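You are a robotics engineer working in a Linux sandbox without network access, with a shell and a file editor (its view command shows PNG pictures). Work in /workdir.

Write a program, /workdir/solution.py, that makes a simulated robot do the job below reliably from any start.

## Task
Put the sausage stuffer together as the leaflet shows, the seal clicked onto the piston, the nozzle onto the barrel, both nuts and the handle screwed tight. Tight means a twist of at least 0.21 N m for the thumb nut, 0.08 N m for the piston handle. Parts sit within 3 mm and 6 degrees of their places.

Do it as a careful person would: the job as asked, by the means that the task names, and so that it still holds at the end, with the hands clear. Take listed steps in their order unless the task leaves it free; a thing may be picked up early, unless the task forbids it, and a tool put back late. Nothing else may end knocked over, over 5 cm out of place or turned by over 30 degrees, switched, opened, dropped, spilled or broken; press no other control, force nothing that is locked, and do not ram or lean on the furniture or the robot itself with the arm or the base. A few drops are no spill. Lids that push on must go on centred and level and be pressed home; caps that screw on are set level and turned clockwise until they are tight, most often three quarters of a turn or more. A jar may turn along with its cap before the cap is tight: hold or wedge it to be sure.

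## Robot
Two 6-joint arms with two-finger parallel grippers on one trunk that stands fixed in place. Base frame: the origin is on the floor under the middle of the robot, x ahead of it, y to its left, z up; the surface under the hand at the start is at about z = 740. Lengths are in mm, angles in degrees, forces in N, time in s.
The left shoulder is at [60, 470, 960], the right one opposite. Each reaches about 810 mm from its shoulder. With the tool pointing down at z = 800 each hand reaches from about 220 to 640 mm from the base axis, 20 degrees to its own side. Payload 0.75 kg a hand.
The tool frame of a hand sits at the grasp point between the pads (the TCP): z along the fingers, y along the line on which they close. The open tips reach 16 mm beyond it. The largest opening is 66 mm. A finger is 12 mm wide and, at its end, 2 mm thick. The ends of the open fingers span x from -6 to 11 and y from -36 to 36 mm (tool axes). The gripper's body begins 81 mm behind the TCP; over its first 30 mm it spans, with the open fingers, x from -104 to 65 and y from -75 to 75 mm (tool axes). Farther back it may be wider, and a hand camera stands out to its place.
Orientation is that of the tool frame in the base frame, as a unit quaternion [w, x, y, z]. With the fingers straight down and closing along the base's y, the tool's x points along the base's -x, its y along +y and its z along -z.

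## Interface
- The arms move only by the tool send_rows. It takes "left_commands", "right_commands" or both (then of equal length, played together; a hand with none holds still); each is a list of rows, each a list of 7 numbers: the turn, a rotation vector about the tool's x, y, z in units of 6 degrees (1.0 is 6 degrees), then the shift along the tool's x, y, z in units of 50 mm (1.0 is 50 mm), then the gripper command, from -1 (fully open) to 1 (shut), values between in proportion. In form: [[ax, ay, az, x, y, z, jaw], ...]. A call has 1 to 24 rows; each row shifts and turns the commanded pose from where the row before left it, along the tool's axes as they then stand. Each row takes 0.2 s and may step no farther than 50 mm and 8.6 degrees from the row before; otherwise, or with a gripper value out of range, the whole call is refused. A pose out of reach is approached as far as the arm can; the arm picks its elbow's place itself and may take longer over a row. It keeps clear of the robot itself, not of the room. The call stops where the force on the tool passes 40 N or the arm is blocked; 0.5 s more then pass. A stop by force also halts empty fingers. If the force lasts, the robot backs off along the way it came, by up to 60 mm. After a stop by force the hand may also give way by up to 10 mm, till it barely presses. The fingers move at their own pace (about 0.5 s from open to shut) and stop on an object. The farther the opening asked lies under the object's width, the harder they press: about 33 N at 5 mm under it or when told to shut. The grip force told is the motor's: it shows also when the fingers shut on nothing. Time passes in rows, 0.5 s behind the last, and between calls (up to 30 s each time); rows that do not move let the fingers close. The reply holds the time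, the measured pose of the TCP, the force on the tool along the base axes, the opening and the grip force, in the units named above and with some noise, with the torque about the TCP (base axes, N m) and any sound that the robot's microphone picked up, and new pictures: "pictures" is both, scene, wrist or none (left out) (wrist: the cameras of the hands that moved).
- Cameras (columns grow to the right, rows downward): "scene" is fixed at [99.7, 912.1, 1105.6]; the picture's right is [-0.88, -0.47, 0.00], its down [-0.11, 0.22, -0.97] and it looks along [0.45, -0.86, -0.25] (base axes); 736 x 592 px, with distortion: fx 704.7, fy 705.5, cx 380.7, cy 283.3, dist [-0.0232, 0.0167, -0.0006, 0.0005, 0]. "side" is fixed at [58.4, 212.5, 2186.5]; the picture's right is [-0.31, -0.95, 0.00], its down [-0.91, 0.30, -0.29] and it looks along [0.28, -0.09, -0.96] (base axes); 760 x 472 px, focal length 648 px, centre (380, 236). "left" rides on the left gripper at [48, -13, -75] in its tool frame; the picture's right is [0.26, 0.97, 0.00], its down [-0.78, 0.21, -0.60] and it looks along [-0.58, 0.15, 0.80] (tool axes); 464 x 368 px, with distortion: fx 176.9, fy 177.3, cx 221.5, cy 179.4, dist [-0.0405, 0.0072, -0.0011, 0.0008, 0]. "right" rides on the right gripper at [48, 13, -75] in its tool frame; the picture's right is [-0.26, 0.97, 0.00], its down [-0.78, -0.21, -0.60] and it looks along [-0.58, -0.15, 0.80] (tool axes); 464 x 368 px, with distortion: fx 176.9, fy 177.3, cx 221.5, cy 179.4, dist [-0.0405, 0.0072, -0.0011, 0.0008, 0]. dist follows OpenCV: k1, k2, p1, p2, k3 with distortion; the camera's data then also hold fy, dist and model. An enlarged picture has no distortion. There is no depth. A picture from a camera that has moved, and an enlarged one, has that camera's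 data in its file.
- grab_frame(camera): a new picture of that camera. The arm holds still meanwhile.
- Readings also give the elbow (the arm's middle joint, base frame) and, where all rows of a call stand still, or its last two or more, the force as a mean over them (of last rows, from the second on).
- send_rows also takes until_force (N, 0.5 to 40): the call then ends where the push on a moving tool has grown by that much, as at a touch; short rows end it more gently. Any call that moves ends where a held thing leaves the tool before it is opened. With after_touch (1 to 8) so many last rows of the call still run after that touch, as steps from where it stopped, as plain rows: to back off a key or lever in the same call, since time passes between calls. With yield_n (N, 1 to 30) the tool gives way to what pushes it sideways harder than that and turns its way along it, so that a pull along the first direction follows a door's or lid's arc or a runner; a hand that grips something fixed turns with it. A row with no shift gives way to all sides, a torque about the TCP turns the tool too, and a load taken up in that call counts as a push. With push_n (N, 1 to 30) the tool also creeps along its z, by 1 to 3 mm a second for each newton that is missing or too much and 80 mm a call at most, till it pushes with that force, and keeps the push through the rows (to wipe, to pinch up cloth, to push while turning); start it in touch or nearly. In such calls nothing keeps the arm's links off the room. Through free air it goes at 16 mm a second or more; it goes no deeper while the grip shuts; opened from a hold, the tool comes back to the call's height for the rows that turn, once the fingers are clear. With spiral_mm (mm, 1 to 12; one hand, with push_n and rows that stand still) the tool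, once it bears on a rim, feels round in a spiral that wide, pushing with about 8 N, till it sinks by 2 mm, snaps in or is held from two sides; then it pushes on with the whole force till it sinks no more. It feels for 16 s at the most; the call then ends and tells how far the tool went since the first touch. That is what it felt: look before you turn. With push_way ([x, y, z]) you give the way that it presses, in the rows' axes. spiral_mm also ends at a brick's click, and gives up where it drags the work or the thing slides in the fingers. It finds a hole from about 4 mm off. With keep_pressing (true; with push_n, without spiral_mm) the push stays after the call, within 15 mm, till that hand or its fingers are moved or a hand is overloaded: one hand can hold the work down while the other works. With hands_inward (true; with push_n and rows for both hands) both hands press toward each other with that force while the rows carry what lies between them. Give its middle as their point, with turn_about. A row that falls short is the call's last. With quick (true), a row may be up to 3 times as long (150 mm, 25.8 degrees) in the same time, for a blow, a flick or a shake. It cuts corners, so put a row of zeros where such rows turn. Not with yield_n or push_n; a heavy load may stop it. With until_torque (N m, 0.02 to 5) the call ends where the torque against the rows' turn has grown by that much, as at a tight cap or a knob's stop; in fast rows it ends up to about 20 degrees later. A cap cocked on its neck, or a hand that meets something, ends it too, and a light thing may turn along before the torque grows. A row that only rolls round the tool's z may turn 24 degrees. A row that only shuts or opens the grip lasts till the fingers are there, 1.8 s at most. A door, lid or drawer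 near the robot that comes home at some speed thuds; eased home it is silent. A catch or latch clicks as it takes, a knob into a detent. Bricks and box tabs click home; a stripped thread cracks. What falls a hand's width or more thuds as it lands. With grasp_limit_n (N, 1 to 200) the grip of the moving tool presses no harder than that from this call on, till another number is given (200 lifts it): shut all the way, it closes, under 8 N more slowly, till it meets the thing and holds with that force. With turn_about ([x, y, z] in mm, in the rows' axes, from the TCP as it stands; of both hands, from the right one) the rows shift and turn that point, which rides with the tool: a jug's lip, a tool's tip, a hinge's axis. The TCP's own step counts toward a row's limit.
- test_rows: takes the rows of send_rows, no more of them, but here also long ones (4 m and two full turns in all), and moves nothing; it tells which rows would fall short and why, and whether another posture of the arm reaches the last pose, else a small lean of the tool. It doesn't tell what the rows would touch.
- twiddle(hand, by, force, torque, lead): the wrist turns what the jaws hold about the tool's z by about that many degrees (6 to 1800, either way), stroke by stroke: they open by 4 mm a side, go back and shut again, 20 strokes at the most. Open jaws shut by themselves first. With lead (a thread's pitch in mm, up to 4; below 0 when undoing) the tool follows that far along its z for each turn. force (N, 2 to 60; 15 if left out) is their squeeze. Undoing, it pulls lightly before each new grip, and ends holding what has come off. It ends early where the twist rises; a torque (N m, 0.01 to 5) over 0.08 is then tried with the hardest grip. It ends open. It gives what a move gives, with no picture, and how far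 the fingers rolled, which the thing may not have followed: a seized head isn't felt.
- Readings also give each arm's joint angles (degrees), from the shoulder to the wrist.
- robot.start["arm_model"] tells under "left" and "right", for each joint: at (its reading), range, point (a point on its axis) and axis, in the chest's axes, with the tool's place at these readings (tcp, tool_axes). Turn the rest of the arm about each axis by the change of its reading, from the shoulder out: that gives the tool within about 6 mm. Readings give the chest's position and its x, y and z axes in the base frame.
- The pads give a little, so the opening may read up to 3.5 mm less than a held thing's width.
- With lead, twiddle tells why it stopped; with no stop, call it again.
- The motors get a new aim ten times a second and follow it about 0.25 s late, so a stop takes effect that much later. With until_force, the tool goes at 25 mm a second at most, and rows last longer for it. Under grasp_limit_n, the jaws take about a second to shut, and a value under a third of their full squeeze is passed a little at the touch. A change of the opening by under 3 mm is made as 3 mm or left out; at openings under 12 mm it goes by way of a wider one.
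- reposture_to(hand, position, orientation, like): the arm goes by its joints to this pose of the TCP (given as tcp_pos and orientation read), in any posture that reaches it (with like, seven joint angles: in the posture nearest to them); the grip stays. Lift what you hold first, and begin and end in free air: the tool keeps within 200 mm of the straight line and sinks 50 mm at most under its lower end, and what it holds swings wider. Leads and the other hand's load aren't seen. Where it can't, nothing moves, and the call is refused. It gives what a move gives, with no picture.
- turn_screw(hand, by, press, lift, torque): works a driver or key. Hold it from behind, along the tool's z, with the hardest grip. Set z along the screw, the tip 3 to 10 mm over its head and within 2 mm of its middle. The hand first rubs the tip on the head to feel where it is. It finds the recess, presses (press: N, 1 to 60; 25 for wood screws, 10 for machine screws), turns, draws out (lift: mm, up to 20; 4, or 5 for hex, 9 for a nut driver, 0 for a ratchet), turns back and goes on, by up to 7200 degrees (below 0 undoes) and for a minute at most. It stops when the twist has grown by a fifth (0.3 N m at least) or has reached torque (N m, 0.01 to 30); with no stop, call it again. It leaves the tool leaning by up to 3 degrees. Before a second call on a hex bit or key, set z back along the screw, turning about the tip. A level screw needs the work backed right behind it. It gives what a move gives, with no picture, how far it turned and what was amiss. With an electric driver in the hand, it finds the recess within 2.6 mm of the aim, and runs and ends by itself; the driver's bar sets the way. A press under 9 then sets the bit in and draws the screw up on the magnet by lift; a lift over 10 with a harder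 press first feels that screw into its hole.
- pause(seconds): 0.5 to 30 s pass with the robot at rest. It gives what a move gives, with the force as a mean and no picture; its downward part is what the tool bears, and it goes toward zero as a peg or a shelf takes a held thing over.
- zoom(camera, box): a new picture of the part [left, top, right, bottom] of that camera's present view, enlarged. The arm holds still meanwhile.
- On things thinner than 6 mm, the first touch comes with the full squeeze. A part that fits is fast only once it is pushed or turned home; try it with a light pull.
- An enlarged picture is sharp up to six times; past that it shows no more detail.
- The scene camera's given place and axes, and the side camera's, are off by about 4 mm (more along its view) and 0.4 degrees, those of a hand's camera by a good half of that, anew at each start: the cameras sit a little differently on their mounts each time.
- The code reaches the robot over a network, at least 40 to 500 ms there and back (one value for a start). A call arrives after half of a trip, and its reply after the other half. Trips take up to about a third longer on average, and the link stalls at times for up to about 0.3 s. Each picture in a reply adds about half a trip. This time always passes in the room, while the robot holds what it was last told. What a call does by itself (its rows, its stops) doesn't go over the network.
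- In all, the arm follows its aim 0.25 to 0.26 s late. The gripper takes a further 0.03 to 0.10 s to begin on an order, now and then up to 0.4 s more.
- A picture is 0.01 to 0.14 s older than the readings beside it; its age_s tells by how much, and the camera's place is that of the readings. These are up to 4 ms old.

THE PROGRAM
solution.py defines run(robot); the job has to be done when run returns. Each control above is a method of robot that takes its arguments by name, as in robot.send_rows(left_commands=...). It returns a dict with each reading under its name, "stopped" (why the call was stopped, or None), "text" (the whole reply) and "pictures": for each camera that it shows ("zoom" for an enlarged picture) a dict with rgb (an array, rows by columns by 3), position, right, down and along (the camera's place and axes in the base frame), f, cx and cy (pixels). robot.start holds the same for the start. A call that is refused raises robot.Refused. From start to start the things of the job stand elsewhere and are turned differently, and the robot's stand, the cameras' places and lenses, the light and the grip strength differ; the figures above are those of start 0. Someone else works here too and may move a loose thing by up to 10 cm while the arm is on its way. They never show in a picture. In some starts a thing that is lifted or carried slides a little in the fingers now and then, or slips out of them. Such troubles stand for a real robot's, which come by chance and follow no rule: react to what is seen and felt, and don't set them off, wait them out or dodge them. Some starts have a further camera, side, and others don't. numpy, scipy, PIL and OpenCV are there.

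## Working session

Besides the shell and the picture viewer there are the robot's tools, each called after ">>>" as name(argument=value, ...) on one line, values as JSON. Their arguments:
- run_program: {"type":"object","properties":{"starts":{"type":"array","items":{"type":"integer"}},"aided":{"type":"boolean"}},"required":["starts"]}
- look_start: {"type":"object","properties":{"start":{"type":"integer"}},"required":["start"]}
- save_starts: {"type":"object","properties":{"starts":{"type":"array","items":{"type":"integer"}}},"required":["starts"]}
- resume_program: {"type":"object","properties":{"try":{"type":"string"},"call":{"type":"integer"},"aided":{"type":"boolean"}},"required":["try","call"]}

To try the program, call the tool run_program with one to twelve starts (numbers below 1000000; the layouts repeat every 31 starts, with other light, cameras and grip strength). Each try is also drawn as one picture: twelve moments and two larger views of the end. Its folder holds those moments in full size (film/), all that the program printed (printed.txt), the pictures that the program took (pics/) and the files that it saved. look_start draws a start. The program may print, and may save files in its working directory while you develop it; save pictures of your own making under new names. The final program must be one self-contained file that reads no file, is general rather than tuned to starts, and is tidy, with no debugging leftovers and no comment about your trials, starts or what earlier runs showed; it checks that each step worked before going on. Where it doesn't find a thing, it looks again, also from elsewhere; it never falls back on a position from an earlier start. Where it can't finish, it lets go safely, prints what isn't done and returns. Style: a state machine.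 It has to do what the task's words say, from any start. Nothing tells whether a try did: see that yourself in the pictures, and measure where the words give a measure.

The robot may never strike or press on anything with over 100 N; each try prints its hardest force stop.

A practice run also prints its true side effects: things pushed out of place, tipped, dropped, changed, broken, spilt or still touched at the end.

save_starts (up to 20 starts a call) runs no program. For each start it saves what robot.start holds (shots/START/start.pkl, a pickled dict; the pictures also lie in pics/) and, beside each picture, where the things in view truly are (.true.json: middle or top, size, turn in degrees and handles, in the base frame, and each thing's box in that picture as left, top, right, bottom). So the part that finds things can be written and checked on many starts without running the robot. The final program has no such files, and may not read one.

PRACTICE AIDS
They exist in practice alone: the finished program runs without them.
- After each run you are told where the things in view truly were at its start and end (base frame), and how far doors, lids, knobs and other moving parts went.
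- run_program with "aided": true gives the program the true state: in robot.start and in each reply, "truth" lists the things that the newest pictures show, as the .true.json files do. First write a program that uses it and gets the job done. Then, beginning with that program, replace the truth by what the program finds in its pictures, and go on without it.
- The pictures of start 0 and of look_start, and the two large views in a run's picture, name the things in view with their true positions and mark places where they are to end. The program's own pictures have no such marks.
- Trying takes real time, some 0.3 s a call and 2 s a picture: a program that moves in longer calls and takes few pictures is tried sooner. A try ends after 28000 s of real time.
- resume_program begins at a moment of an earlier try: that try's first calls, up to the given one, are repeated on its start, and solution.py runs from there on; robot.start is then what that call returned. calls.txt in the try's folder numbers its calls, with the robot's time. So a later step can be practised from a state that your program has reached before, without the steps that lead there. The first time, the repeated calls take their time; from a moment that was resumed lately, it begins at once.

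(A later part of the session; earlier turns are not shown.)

View /workdir/runs/039_start8/film.png

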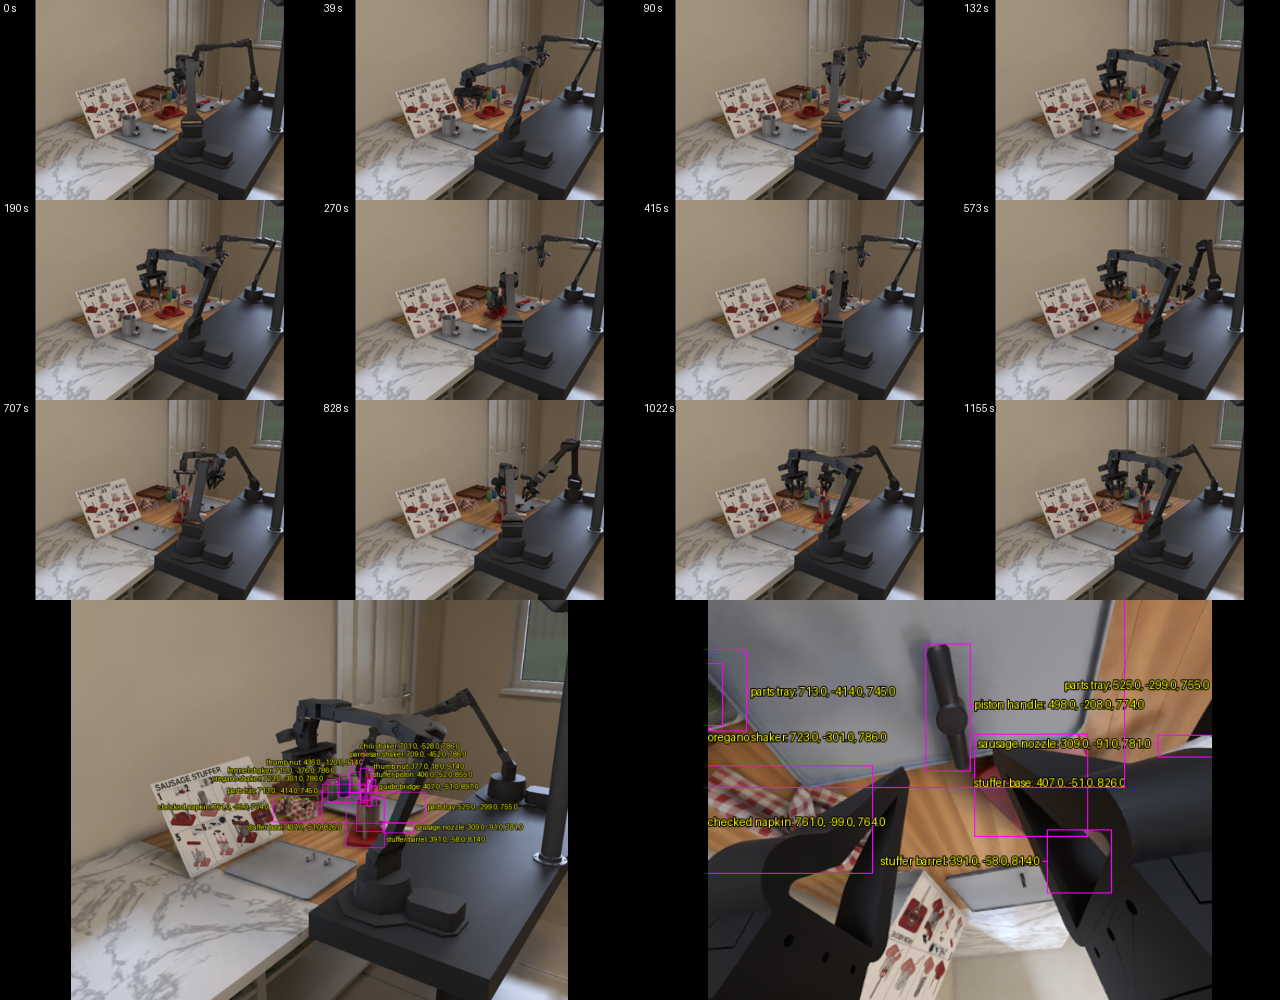

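```bash
cd /workdir && grep -v '^  pic' runs/039_start8/log.txt | awk '/STATE BRIDGE/{f=1} f' | grep -v 'roll\|regrip' | cut -c1-190 | head -50; ls runs/039_start8/film; python3 - <<'EOF'
import cv2,glob,numpy as np
fs=sorted(glob.glob('/workdir/runs/039_start8/film/*'))
ims=[cv2.resize(cv2.imread(f)[190:400,260:560],None,fx=1.5,fy=1.5) for f in fs if cv2.imread(f).shape[0]>400][6:12]
print(len(ims))
cv2.imwrite('/workdir/v/a.png',np.vstack([np.hstack(ims[:3]),np.hstack(ims[3:6])]))
EOF
```

```text
STATE BRIDGE clock 625 real 1040
 REACH bridge right cost 0.7 lean 15 (435.7 -393.7 743.8 | yaw -13.9 tilt 0.1) to (407.8 -52.5 890.1 | yaw 21.9 tilt 0.1) call 431
  gripped tool (437.2 -388.0 764.0 | yaw -104.0 tilt 165.6) open 33.6 F [-1.7 -0.5  0.6] M [ 0.19 -0.11  0.02] call 445
  lined up sd[0.4 0.5 0.4 0.2 0.4 0.2] bridge h 60.5 (-0.2 1.0 60.5 | yaw 0.2 tilt 0.2) F [ 1.1 -0.2 -2.3] open 33.6 call 466
  lined up sd[0.4 0.5 0.5 0.3 0.4 0.3] bridge h 46.0 (-0.6 -0.1 46.0 | yaw -0.1 tilt 0.5) F [ 3.9  3.3 -1.6] open 33.6 call 477
  push(np.float64(41.87590062279), 2) bridge h 41.1 (-1.1 -1.4 41.1 | yaw 0.1 tilt 0.2) F [-1.  -0.4 -1.8] open 33.6 call 478
  lined up sd[0.2 0.4 0.3 0.1 0.3 0.1] bridge h 25.0 (-0.5 -0.6 25.0 | yaw 0.3 tilt 0.4) F [-2.4 -2.5 -2.7] open 33.6 call 493
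  push(16.0, 2) bridge h 13.8 (0.4 -0.2 13.8 | yaw 0.4 tilt 0.3) F [-0.4 -0.3 -1.3] open 33.6 call 494
  push(-1, 3) bridge h -0.0 (1.1 0.8 -0.0 | yaw 0.2 tilt 0.2) F [-0.7 -2.2 10.2] open 33.6 call 496
 SEATED bridge True [-0.1  0.2  0. ] (-0.1 0.1 149.9 | yaw -180.0 tilt 0.0)
SAVED 503 at call 503
STATE NUT clock 714 real 1201
 REACH first nut left cost 2.0 lean 0 (555.4 284.6 744.1 | yaw 2.3 tilt 0.1) to (377.8 16.8 904.0 | yaw 23.3 tilt 0.1) call 503
TROUBLE NUT Trouble('the first nut is not where it was') call 510
   at run > go > fit_screw > bring > fetch > take > reach_for > watch
SAVED 510 at call 510
STATE RECOVER clock 729 real 1217
SAVED 526 at call 526
STATE NUT clock 753 real 1254
 REACH first nut left cost 2.0 lean 0 (573.9 376.0 744.0 | yaw -1.1 tilt 0.0) to (377.7 16.7 904.0 | yaw 23.3 tilt 0.0) call 526
  gripped tool (574.0 376.2 763.8 | yaw 88.8 tilt 179.8) open 26.9 F [ 1.3 -0.4  0. ] M [-0.04 -0.04  0.  ] call 542
  lined up sd[0.3 0.3 0.3 0.3 0.3 0.3] first nut h 9.5 (0.2 -0.1 9.5 | yaw -0.3 tilt 0.4) F [ 3.2 -4.9 -0.2] open 26.9 call 560
  push(6, 3) first nut h 7.5 (0.3 -0.2 7.5 | yaw -0.2 tilt 0.2) F [ 2.2 -2.2  1.4] open 26.9 call 561
  started first nut h 6.4 (-0.0 -0.1 6.4 | yaw 80.2 tilt 0.5) F [ 1.1 -1.5 -0.6] open 26.9 call 564
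  call 629 send_rows stopped in row 8 (left hand): the torque grew by the amount asked; the commanded pose is now the measured one stopped in row 8 (left hand): the torque grew by the amount
SAVED 646 at call 646
STATE NUT clock 921 real 1548
 REACH second nut right cost 1.9 lean 0 (318.4 -326.3 744.0 | yaw 27.0 tilt 0.1) to (436.8 -120.7 904.0 | yaw 83.2 tilt 0.0) call 646
  gripped tool (317.7 -326.2 763.8 | yaw -122.6 tilt 179.9) open 27.7 F [1.7 1.  0.1] M [-0.05 -0.01  0.17] call 659
  lined up sd[0.3 0.3 0.3 0.3 0.4 0.3] second nut h 11.1 (-0.5 -0.1 11.1 | yaw -0.3 tilt 0.4) F [ 3.4  3.3 -0.5] open 27.7 call 680
  push(6, 3) second nut h 7.4 (-0.0 -0.1 7.4 | yaw -0.1 tilt 0.1) F [-1.8 -2.8  4.4] open 27.7 call 681
  started second nut h 6.5 (-0.1 -0.1 6.5 | yaw 87.3 tilt 0.7) F [2.4 2.4 1.5] open 27.7 call 684
  call 751 send_rows stopped in row 6 (right hand): the torque grew by the amount asked; the commanded pose is now the measured one stopped in row 6 (right hand): the torque grew by the amou
SAVED 768 at call 768
STATE HANDLE clock 1092 real 1879
 REACH handle right cost 1.1 lean 0 (414.1 -289.3 744.0 | yaw 71.3 tilt 0.0) to (406.6 -52.1 938.0 | yaw 66.6 tilt 0.1) call 768
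TROUBLE HANDLE Trouble('the handle is not where it was') call 770
   at run > go > fit_screw > bring > fetch > take > reach_for > watch
SAVED 770 at call 770
STATE RECOVER clock 1097 real 1885
SAVED 783 at call 783
STATE HANDLE clock 1123 real 1917
 REACH handle right cost 1.1 lean 8 (520.4 -191.7 741.3 | yaw 91.4 tilt 8.0) to (406.5 -52.1 938.0 | yaw 66.6 tilt 0.1) call 783
TROUBLE HANDLE Trouble('the handle is not where it was') call 786
   at run > go > fit_screw > bring > fetch > take > reach_for > watch
SAVED 786 at call 786
STATE RECOVER clock 1130 real 1924
SAVED 794 at call 794
STATE HANDLE clock 1150 real 1944
 REACH handle right cost 1.1 lean 7 (507.3 -205.0 743.9 | yaw 87.4 tilt 7.0) to (406.6 -52.0 938.0 | yaw 66.6 tilt 0.1) call 794
00_0s.png
01_39s.png
02_90s.png
03_132s.png
04_190s.png
05_270s.png
06_415s.png
07_573s.png
08_707s.png
09_828s.png
10_1022s.png
11_1155s.png
0Traceback (most recent call last):
  File "<stdin>", line 5, in <module>
    return _nx.concatenate(arrs, 1, dtype=dtype, casting=casting)
           ~~~~~~~~~~~~~~~^^^^^^^^^^^^^^^^^^^^^^^^^^^^^^^^^^^^^^^
ValueError: need at least one array to concatenate
```

View /workdir/v/a.png

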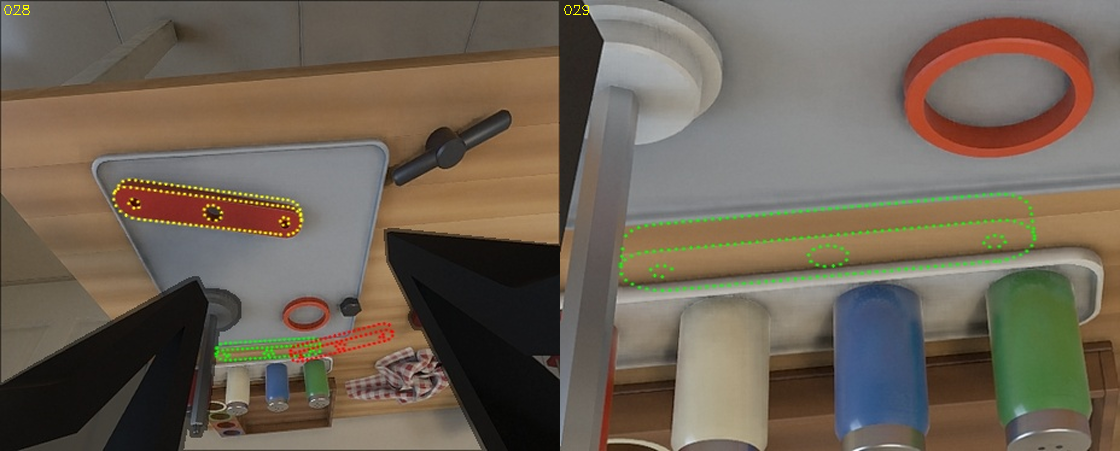

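```bash
cd /workdir && awk '/REACH second nut/{f=1} /REACH handle/{f=0} f' runs/039_start8/log.txt | grep -v roll | cut -c1-130 | head -40;  python3 - <<'EOF'
import cv2,glob,numpy as np
fs=sorted(glob.glob('/workdir/runs/039_start8/film/*'))
print(cv2.imread(fs[0]).shape)
ims=[cv2.imread(f) for f in fs[8:12]]
h,w=ims[0].shape[:2]
ims=[cv2.resize(i[int(h*.35):int(h*.75),int(w*.35):int(w*.8)],(600,430)) for i in ims]
cv2.imwrite('/workdir/v/a.png',np.vstack([np.hstack(ims[:2]),np.hstack(ims[2:4])]))
EOF
```

```text
 REACH second nut right cost 1.9 lean 0 (318.4 -326.3 744.0 | yaw 27.0 tilt 0.1) to (436.8 -120.7 904.0 | yaw 83.2 tilt 0.0) call 
  pic 318 right f=897: second nut 1.04 n166 s0.6 w4 -0.5 -0.1 0.3 -0.0 0.0 -0.0
  pic 319 right f=685: second nut 1.03 n185 s0.6 w3 0.3 0.0 0.2 -0.0 -0.0 -0.0
  pic 320 right f=914: second nut 1.06 n284 s0.7 w3 -0.0 -0.2 0.2 -0.0 -0.0 -0.0
  gripped tool (317.7 -326.2 763.8 | yaw -122.6 tilt 179.9) open 27.7 F [1.7 1.  0.1] M [-0.05 -0.01  0.17] call 659
  pic 321 right f=579: second nut 0.89 n190 s1.3 w9 0.9 -0.4 -0.2 -2.3 -1.0 -2.9
  pic 322 right f=584: second nut 0.84 n182 s3.5 w27 -0.2 -1.4 -1.7 -6.4 -3.5 3.8
  pic 323 right f=385: base 0.69 n318 s0.8 w2 -0.3 0.6 1.0 0.1 0.1 -0.1
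  pic 324 right f=588: second nut 0.91 n183 s0.3 w5 -0.1 -0.0 0.1 -0.1 0.0 0.0
  pic 325 right f=473: base 0.59 n209 s1.1 w2 0.1 0.4 1.4 0.0 0.0 0.0; second nut 0.81 n147 s0.2 w2 0.0 0.0 -0.1 0.1 -0.1 -0.0
  pic 326 scene f=4740: base 0.87 n67 s0.5 w1 0.5 -4.4 1.8 -0.0 0.0 -0.0; second nut 0.69 n46 s0.8 w2 -2.0 0.6 -0.8 0.0 0.0 0.0
  pic 327 right f=462: base 0.60 n212 s1.3 w1 -0.5 0.5 1.6 0.0 0.1 0.0; second nut 0.78 n144 s0.2 w2 0.0 0.0 -0.0 -0.0 0.1 -0.0
  pic 328 scene f=4740: base 0.84 n66 s0.3 w1 0.0 -0.1 0.0 -0.0 0.0 -0.0; second nut 0.65 n50 s0.2 w1 1.2 -0.5 0.5 0.0 0.0 0.0
  lined up sd[0.3 0.3 0.3 0.3 0.4 0.3] second nut h 11.1 (-0.5 -0.1 11.1 | yaw -0.3 tilt 0.4) F [ 3.4  3.3 -0.5] open 27.7 call 68
  push(6, 3) second nut h 7.4 (-0.0 -0.1 7.4 | yaw -0.1 tilt 0.1) F [-1.8 -2.8  4.4] open 27.7 call 681
  started second nut h 6.5 (-0.1 -0.1 6.5 | yaw 87.3 tilt 0.7) F [2.4 2.4 1.5] open 27.7 call 684
  pic 329 right f=328: base 0.79 n209 s0.7 w2 -0.4 0.3 1.2 -0.0 0.1 -0.0; second nut 0.87 n125 s0.6 w3 -0.0 0.2 -0.3 0.5 0.1 -0.3
  regrip h 6.3 wound -161 open 27.4 (-0.1 75.1 170.3 | yaw 27.0 tilt 0.5) off [ 0.6  0.6 23.7] call 693
  pic 330 right f=343: base 0.67 n298 s0.7 w2 -0.5 0.4 0.5 0.0 0.1 -0.0; second nut 0.89 n128 s0.9 w3 -0.1 -0.3 0.5 0.1 -0.3 -0.2
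  regrip h 5.6 wound -143 open 27.4 (0.2 74.8 169.6 | yaw 68.6 tilt 0.3) off [ 1.5  0.1 21.4] call 705
  pic 331 right f=332: base 0.67 n294 s0.8 w2 -0.5 0.6 0.7 0.1 0.1 -0.0; second nut 0.87 n128 s0.3 w3 -0.2 -0.0 -0.1 -0.2 -0.2 0.1
  regrip h 4.5 wound -142 open 27.4 (0.1 74.9 168.5 | yaw 128.8 tilt 0.2) off [-0.7  0.1 20.6] call 714
  pic 332 right f=324: base 0.67 n292 s0.9 w2 -0.5 0.6 0.4 0.1 0.1 -0.1; second nut 0.83 n126 s0.3 w3 -0.1 0.1 -0.1 -0.2 -0.0 -0.1
  regrip h 3.4 wound -143 open 27.4 (0.1 74.9 167.4 | yaw -170.8 tilt 0.2) off [-0.8  0.2 23.2] call 724
  pic 333 right f=341: base 0.68 n297 s0.5 w2 -0.2 0.3 0.5 0.0 0.0 0.0; second nut 0.87 n125 s0.4 w3 0.0 0.2 -0.1 -0.1 0.3 0.2
  regrip h 2.4 wound -143 open 27.4 (0.1 75.0 166.4 | yaw -110.9 tilt 0.3) off [-0.4  0.4 21. ] call 732
  pic 334 right f=335: base 0.67 n302 s0.6 w2 -0.3 0.3 0.3 0.0 0.0 -0.0; second nut 0.84 n127 s0.4 w3 0.2 -0.0 -0.1 0.2 0.3 0.5
  regrip h 1.3 wound -144 open 27.4 (0.1 74.9 165.3 | yaw -50.7 tilt 0.3) off [ 0.7  0.3 23. ] call 741
  pic 335 right f=341: base 0.66 n295 s0.5 w2 0.2 0.3 0.4 0.0 -0.0 0.0; second nut 0.87 n131 s0.4 w3 0.1 -0.1 -0.1 0.3 -0.1 0.3
  regrip h 0.3 wound -143 open 27.4 (0.1 75.0 164.3 | yaw 9.0 tilt 0.3) off [ 0.1  0.2 23.7] call 750
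  call 751 send_rows stopped in row 6 (right hand): the torque grew by the amount asked; the commanded pose is now the measured on
  pic 336 right f=331: base 0.63 n315 s0.6 w1 -0.2 0.1 0.7 -0.0 0.0 -0.0; second nut 0.85 n135 s0.7 w3 -0.2 0.1 -0.1 -0.0 0.0 -3.6
  regrip h -0.1 wound -115 open 26.9 (0.0 75.2 163.9 | yaw -79.9 tilt 0.0) off [ 0.9 -0.1 22.6] call 762
  pic 337 right f=444: base 0.64 n363 s0.7 w2 -0.1 0.0 0.9 -0.0 0.0 -0.0; second nut 0.72 n119 s0.4 w3 -0.3 -0.0 0.1 -0.2 -0.0 0.8
SAVED 768 at call 768
STATE HANDLE clock 1092 real 1879
(400, 640, 3)
```

View /workdir/v/a.png

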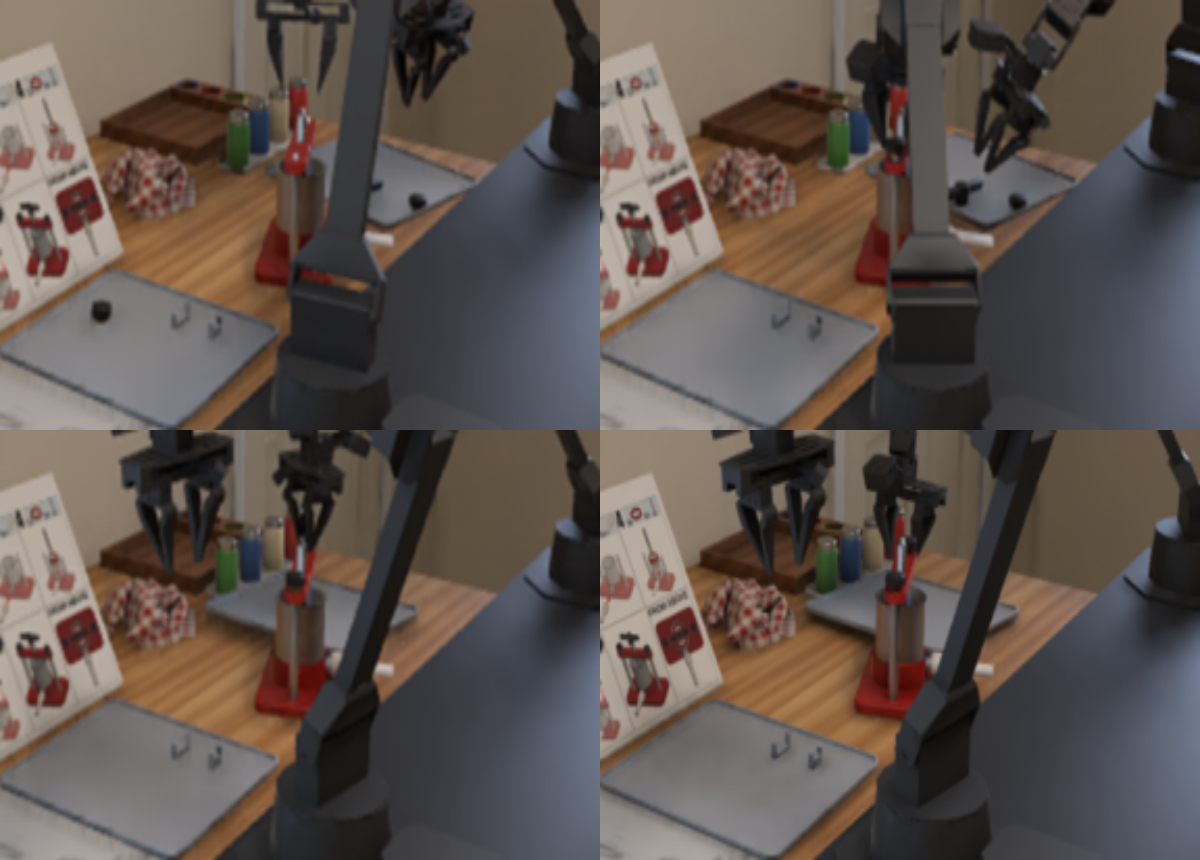

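```bash
cd /workdir; wc -l src/*.py; cat solution.py; ls runs | tail -15
```

```text
   204 src/arm.py
    66 src/dev.py
   162 src/drag.py
   162 src/find.py
   216 src/fitting.py
   157 src/hands.py
   151 src/harness.py
   390 src/job.py
   205 src/kin.py
   115 src/parts.py
    49 src/parts0.py
   253 src/plan.py
   188 src/rig.py
   153 src/room.py
   100 src/route.py
   210 src/see.py
   123 src/see0.py
   103 src/shapes.py
   225 src/world.py
  3232 total
import sys; sys.path.insert(0,'/workdir/src')
from harness import *
def run(robot):
    job=Job(robot); drive(job,most=5)
038_start1
038_start2
038_start4
039_start16
039_start18
039_start19
039_start22
039_start3
039_start33
039_start5
039_start6
039_start66
039_start7
039_start8
039_start9
```

```bash
cd /workdir; cat src/job.py
```

```text
from fitting import *

# ------------------------------------------------------- the state machine

STATE_OF = {"barrel": "BARREL", "nozzle": "NOZZLE", "seal": "SEAL", "piston": "PISTON", "bridge": "BRIDGE",
            NUTS[0]: "NUT", NUTS[1]: "NUT", "handle": "HANDLE"}
BESIDE = {"left": ("barrel", "nozzle", NUTS[0]), "right": ("piston", "bridge", "seal", "handle", NUTS[1])}
MIDDLE = region((440, 0), (130, 230))
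WHOLE_TABLE = [region((420, y), (220, 170)) for y in (0, 300, -300, 520, -520)]
MOST_TROUBLES, MOST_DRAGS = 16, 9


class OutOfReach(NoWay):
    """A part can't be brought to its seat with the base where it is."""


class Job(Hands):
    """Each state does one step, checks it, and returns the next state."""

    def __init__(self, robot):
        super().__init__(robot)
        self.done, self.troubles, self.drags, self.surveyed = set(), Counter(), 0, False
        self.states = {"SURVEY": self.survey, "BASE": self.site_base, "BARREL": self.fit_barrel,
                       "NOZZLE": self.fit_nozzle, "SEAL": self.fit_seal, "PISTON": self.fit_piston,
                       "BRIDGE": self.fit_bridge, "NUT": self.fit_screw, "HANDLE": self.fit_screw,
                       "CHECK": self.check, "RECOVER": self.recover, "GIVE UP": self.give_up}

    def run(self, state="SURVEY"):
        while state != "END":
            print(state)
            try:
                state = self.states[state]()
            except Exception as trouble:
                print("trouble:", trouble)
                state = self.after_trouble(state, trouble)
        print("not done: " + ", ".join(self.todo) if self.todo else "the stuffer is together")

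    def after_trouble(self, state, trouble):
        self.troubles[state] += 1
        if state == "GIVE UP":
            return "END"
        if isinstance(trouble, NoWay):
            self.shun(trouble)
        if self.troubles[state] > 6 or sum(self.troubles.values()) > MOST_TROUBLES:
            return "GIVE UP"
        return "BASE" if isinstance(trouble, OutOfReach) and state != "BASE" else "RECOVER"

    def shun(self, no_way):
        """Have later plans avoid what could not be done."""
        print("planning again:", no_way)
        self.world.dead_ends += no_way.dead_ends

    @property
    def todo(self):
        return [name for name in LOOSE_PARTS if name not in self.done]

    def next_step(self, finished=None):
        if finished:
            self.done.add(finished)
            self.world.dead_ends = []
        return STATE_OF[self.todo[0]] if self.todo else "CHECK"

    # Finding things

    def search(self, names, areas, any_way_up=False):
        """Look in the given areas first, then all over the table."""
        for area, views in [(area, 3) for area in areas] + [(area, 2) for area in WHOLE_TABLE]:
            if self.find(names, area, views, any_way_up):
                return
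            any_way_up = True
        raise Trouble("not found: " + ", ".join(name for name in names if name not in self.world.parts))

    def calibrate(self, hand):
        """Learn an arm's errors from the base and from its own fingers."""
        points, earlier = ball(self.world.pose("base")[:3, 3] + 50 * UP, 110), []
        self.look(hand, [hand])
        while len(earlier) < 4 and self.overview(points, None, earlier, [hand]):
            if self.look(hand, ["base"]):
                return
            earlier.append(self.arms[hand].pose)
        self.world.forget("base")
        raise Trouble(f"the {hand} camera doesn't see the base")

    def survey(self):
        world = self.world
        for arm in self.arms.values():
            arm.glide(shift(z=max(TABLE + 300 - arm.pose[2, 3], 1)) @ arm.pose, 30)
        for hand in sorted(SIDE, key=lambda hand: -SIDE[hand] * self.arms[hand].pose[1, 3]):
            self.park(hand)
        if "base" not in world.parts:
            self.scan("scene", ["base"], MIDDLE, cover(MIDDLE, 110), False)
            self.search(["base"], [MIDDLE])
        for hand, side in SIDE.items():
            self.calibrate(hand)
            tray = hand + " tray"
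            if not self.find([tray], region(world.pose("base")[:2, 3] + (-35, 340 * side), (100, 85)), 4):
                raise Trouble(f"the {tray} is not found")
            self.find(BESIDE[hand], region(world.pose(tray)[:2, 3] - (10, 45 * side), (190, 205)))
        self.search(LOOSE_PARTS, [region(world.pose("base")[:2, 3], (200, 220))])
        self.surveyed = True
        return "BASE"

    # Placing the base

    def site_base(self):
        for hand, arm in self.arms.items():
            if arm.holding:
                self.put_away(hand)
        _, goal, drag = Siting(self.world).plan() if self.drags < MOST_DRAGS else (None, None, None)
        if drag is None:
            return self.next_step()
        self.drags += 1
        for name in drag.blockers[:1]:
            swept = self.world
            for k, T in enumerate([*drag.move.way[::3], drag.move.way[-1], goal]):
                swept = swept.imagine(f"{k} base", T)
            moves = Planner(self.world.imagine("base", goal)).moves(name, 3, Planner(self.world), Planner(swept).spots(name))
            if not moves:
                raise NoWay(f"the {name} can't be moved out of the base's way")
            self.relay(name, moves[0])
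        if not drag.blockers:
            self.drag(drag)
        return "BASE"

    # Fitting the parts

    def bring(self, name):
        """Fetch a part, by way of other places if need be, and hold it before its seat."""
        for hand, arm in self.arms.items():
            if arm.holding and (arm.holding != name or self.troubles[STATE_OF[name]] % 2 == 0):
                self.put_away(hand)
        for _ in range(8):
            try:
                insertion = self.carry_on(name) if self.holder(name) else self.fetch(name)
            except OutOfReach:
                raise
            except NoWay as trouble:
                self.shun(trouble)
                continue
            if insertion:
                return insertion
        raise Trouble(f"the {name} could not be fetched")

    def fetch(self, name):
        """Make the first move with a part. If it sits part way in its seat, it is only taken hold of."""
        world, moves = self.world, Planner(self.world).moves(name)
        if not moves:
            raise OutOfReach(f"the {name} can't be brought to its place")
        if len(moves) > 1:
            return self.relay(name, moves[0])
        if not is_within(world, name, JOINTS[kind_of(name)].entry):
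            return self.take(name, moves[0])
        self.take(name, moves[0], 0)
        return Insertion(self, moves[0].hand, nearest_seat(world, name))

    def carry_on(self, name):
        """Carry a held part to its seat, or put it down if the hand can't take it there."""
        world, hand, joint, planner = self.world, self.holder(name), JOINTS[kind_of(name)], Planner(self.world)
        ways = planner.ways_in(name)
        wound = -SIDE[hand] * world.postures(hand, ways[:, -1] @ inv(world.locals[name]))[:, 5]
        way = planner.onward(hand, ways, joint.mating, np.nan_to_num(wound + 160) / 25 * (kind_of(name) in SCREWS))
        if way is None:
            return self.put_away(hand)
        insertion = Insertion(self, hand, inv(world.pose(joint.target)) @ way[-1])
        insertion.arrive()
        return insertion

    def is_seated(self, name):
        """See whether a part sits in its place."""
        world, joint = self.world, JOINTS[kind_of(name)]
        world.loosen(name, (1.5, 1.5, 2, 1, 1, 2))
        needed = np.maximum(joint.precision, (0.7, 0.7, 0.8, 1, 1, 1))
        seen = self.measure(name, joint.target, np.eye(4), needed, free=self.free_hands())
        return seen and is_within(world, name, 2.5)

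    def leave(self, insertion, distance=50.0):
        """Let go of a fitted part and check it."""
        world, name = self.world, insertion.name
        self.let_go(insertion.hand, insertion.joint.target)
        self.withdraw(insertion.hand, distance)
        world.put(name, insertion.seat, EXACT, insertion.joint.target)
        world.loosen("base", 0.5 * np.array(NUDGED))
        if not (self.is_seated(name) or self.is_seated(name)):
            world.attach(name, None)
            raise Trouble(f"the {name} is not in its seat")
        return self.next_step(name)

    def fit_barrel(self):
        insertion = self.bring("barrel")
        insertion.enter(insertion.joint.entry)
        insertion.sink(3)
        return self.leave(insertion)

    def fit_nozzle(self):
        insertion = self.bring("nozzle")
        insertion.enter(insertion.joint.entry)
        snaps = self.snaps
        for down in (0.2, 0.5):
            for force in (5, 10, 13, 16, 19, 22, 25):
                if self.snaps > snaps or insertion.height < -4 or not insertion.push(0, force, down * force):
                    break
            insertion.arm.push(insertion.arm.pose)
            if self.snaps > snaps:
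                return self.leave(insertion)
            self.world.loosen("base", NUDGED)
            self.check_load(insertion.hand)
            insertion.measure(0, (0.7, 0.7, 0.7, 99, 1, 1))
        insertion.arm.push(insertion.tool(insertion.joint.entry + 10))
        raise Trouble("the nozzle does not click on")

    def fit_seal(self):
        world = self.world
        if not is_mounted(world, "seal"):
            insertion = self.bring("seal")
            insertion.line_up(insertion.joint.entry)
            insertion.arm.glide(insertion.tool(22), 10)
            self.check_load(insertion.hand)
            insertion.line_up(3, (0.4, 0.4, 0.5, 0.7, 0.7, 99))
            insertion.push(0)
            self.let_go(insertion.hand, "piston", 8)
            insertion.arm.glide(shift(z=15) @ insertion.arm.pose)
            self.withdraw(insertion.hand)
            world.put("seal", shift(z=FLANGE + 1.5) @ rz(yaw_of(world.locals["seal"])), (1.5, 1.5, 4, 4, 4, 1), "piston")
        for _ in range(3):
            if self.press_seal():
                return self.next_step("seal")
        raise Trouble("the seal does not click on")

    def see_seal(self):
        """Check that the seal lies round the piston's head. Returns its height there."""
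        world = self.world
        world.loosen("piston", (1.5, 1.5, 0.1, 0.1, 0.1, 2))
        world.loosen("seal", (0.5, 0.5, 1.5, 1, 1, 0.1))
        near = ball(apply(world.pose("piston"), (0, 0, HUB_TOP)), 50)
        seen = self.measure("seal", "piston", np.eye(4), (0.4, 0.4, 0.3, 0.7, 0.7, 99), near, self.free_hands())
        if not seen or np.linalg.norm(world.locals["seal"][:2, 3]) > 4:
            world.attach("seal", None)
            raise Trouble("the seal is not on the piston")
        return world.locals["seal"][2, 3]

    def press_seal(self):
        """Press the seal down with both fingertips. Returns whether it clicked home."""
        world, snaps = self.world, self.snaps
        self.see_seal()
        move = Planner(world).take("seal", [g._replace(cost=RANDOM.uniform(0, 1)) for g in SEAL_PRESSES])
        if move is None:
            raise NoWay("there is no room to press the seal")
        arm = self.arms[move.hand]

        def tool(height):
            seal = shift(z=FLANGE + height - PRESS_GAP) @ rz(yaw_of(world.locals["seal"]))
            return world.pose("piston") @ seal @ move.grasp.pose

        self.park(OTHER[move.hand])
        self.go(move.hand, tool(22) @ shift(z=-BACK_OFF), move.grasp.opening)
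        self.look(move.hand, ["piston", "seal"], ball(apply(world.pose("piston"), (0, 0, 40)), 60))
        arm.glide(tool(20))
        self.look(move.hand, ["piston", "seal"], ball(apply(world.pose("piston"), (0, 0, HUB_TOP)), 45))
        arm.settle(tool(14), 1, loose=UP)
        arm.push(tool(6))
        arm.settle(tool(5), 0.8, loose=UP, tries=3)
        for force in (0, 6, 12, 17, 22, 26):
            if self.snaps > snaps or not arm.push(tool(0), -force * UP):
                break
        arm.push(tool(22))
        self.withdraw(move.hand)
        return self.see_seal() < FLANGE + (1.5 if self.snaps > snaps else 0.4)

    def fit_piston(self):
        insertion = self.bring("piston")
        insertion.enter(insertion.joint.entry)
        insertion.sink(5)
        return self.leave(insertion)

    def fit_bridge(self):
        insertion = self.bring("bridge")
        seat = insertion.seat
        rod = apply(self.world.relative("piston", "base")[0], (0, 0, ROD_TOP))
        insertion.seat = shift(rod[0], rod[1]) @ seat
        insertion.line_up(insertion.joint.entry)
        insertion.enter(rod[2] - POST_SHOULDER)
        insertion.seat = seat
        insertion.enter(STUD_TOP - POST_SHOULDER, (0.35, 0.35, 1, 0.5, 0.5, 0.25))
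        insertion.sink(3)
        return self.leave(insertion, 70)

    def fit_screw(self):
        world, name = self.world, self.todo[0]
        screw = SCREWS[kind_of(name)]
        if not self.holder(name) and is_within(world, name, JOINTS[kind_of(name)].entry + 2):
            world.attach(name, JOINTS[kind_of(name)].target)
            move = Planner(world).take(name, GRASPS[kind_of(name)], back_off=HOVER)
            if move is None:
                raise OutOfReach(f"the {name} can't be reached on its stud")
            self.park(OTHER[move.hand])
            self.go(move.hand, world.pose(name) @ move.grasp.pose @ shift(z=-26), screw.opening)
            screwing = Screwing(self, move.hand, name)
        else:
            insertion = self.bring(name)
            insertion.start_thread()
            self.let_go(insertion.hand, insertion.joint.target)
            insertion.arm.jaws(screw.opening)
            screwing = Screwing(self, insertion.hand, name)
            screwing.advance(0)
        screwing.arm.busy = True
        screwing.run_down()
        screwing.tighten()
        screwing.arm.busy = False
        if not is_within(world, name, 2.5):
            raise Trouble(f"the {name} is tight, but not in its place")
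        return self.next_step(name)

    def check(self):
        """Look the finished stuffer over, and take the hands away."""
        for name in ("nozzle", "bridge", *NUTS, "handle"):
            if not (self.is_seated(name) or self.is_seated(name)):
                self.done.discard(name)
                raise Trouble(f"the {name} is not in its place any more")
        for hand in SIDE:
            self.park(hand)
        return "END"

    # Troubles

    def clear_hands(self):
        """Open the empty hands, and take both away from the work."""
        for hand, arm in self.arms.items():
            arm.busy = False
            arm.push(arm.pose)
            if not arm.holding and arm.width < 1:
                arm.jaws(arm.opening + 10)
            if Room(self.world, hand).clearance(arm.q, arm.opening, arm.load) < 15:
                self.withdraw(hand, up=bool(arm.holding))
        for hand in sorted(SIDE, key=lambda hand: -SIDE[hand] * self.arms[hand].pose[1, 3]):
            self.park(hand)

    def review(self, name):
        """Look whether a part is where the model has it, and forget it if it is not."""
        world, earlier = self.world, []
        points = ball(apply(world.pose(name), MESH[kind_of(name)].middle), MESH[kind_of(name)].radius + 20)
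        for camera in [*self.free_hands(), "scene", None, None]:
            if camera is None:
                camera = self.overview(points, None, earlier) or "scene"
                earlier += [self.arms[camera].pose] if camera in SIDE else []
            elif self.visible(camera, points).mean() < 0.6:
                continue
            fit = self.look(camera, [name], slack=(2, 2, 2, 2, 2, 20) if world.parents[name] else SHOVED).get(name)
            if fit and fit.score > SURE:
                return
        world.forget(name)

    def find_in_seat(self, name):
        """Look whether a part that was lost near its seat has come to lie in it or over it."""
        world, joint = self.world, JOINTS.get(kind_of(name))
        if joint is None or joint.target not in world.parts:
            return False
        (out, beside, _), last = misfit(world, name), world.locals[name]
        if beside < 25 and -30 < out < joint.entry + 60:
            low, high = (-9, 3) if name == "seal" else (0, np.clip(out, 4, joint.entry))
            world.put(name, frame((low + high) / 2 * joint.out) @ nearest_seat(world, name),
                      np.r_[1 + (high - low) / 3 * joint.out, 1.5, 1.5, 1.5], joint.target)
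            self.review(name)
        if name not in world.parts:
            world.locals[name] = last
        return name in world.parts

    def recover(self):
        """Clear the hands, see where everything is, and go on with the first step that is not done."""
        world = self.world
        self.clear_hands()
        if not self.surveyed:
            return "SURVEY"
        for name in ("base", *self.todo):
            if name in world.parts and not self.holder(name):
                self.review(name)
            if name not in world.parts and world.parents[name] is None and not self.find_in_seat(name):
                self.search([name], [region(world.locals[name][:3, 3], (140, 140))], name != "base")
        return self.next_step() if self.done else "BASE"

    def give_up(self):
        self.clear_hands()
        for hand, arm in self.arms.items():
            if arm.holding:
                self.put_away(hand)
                self.park(hand)
        return "END"


def run(robot):
    Job(robot).run()
```

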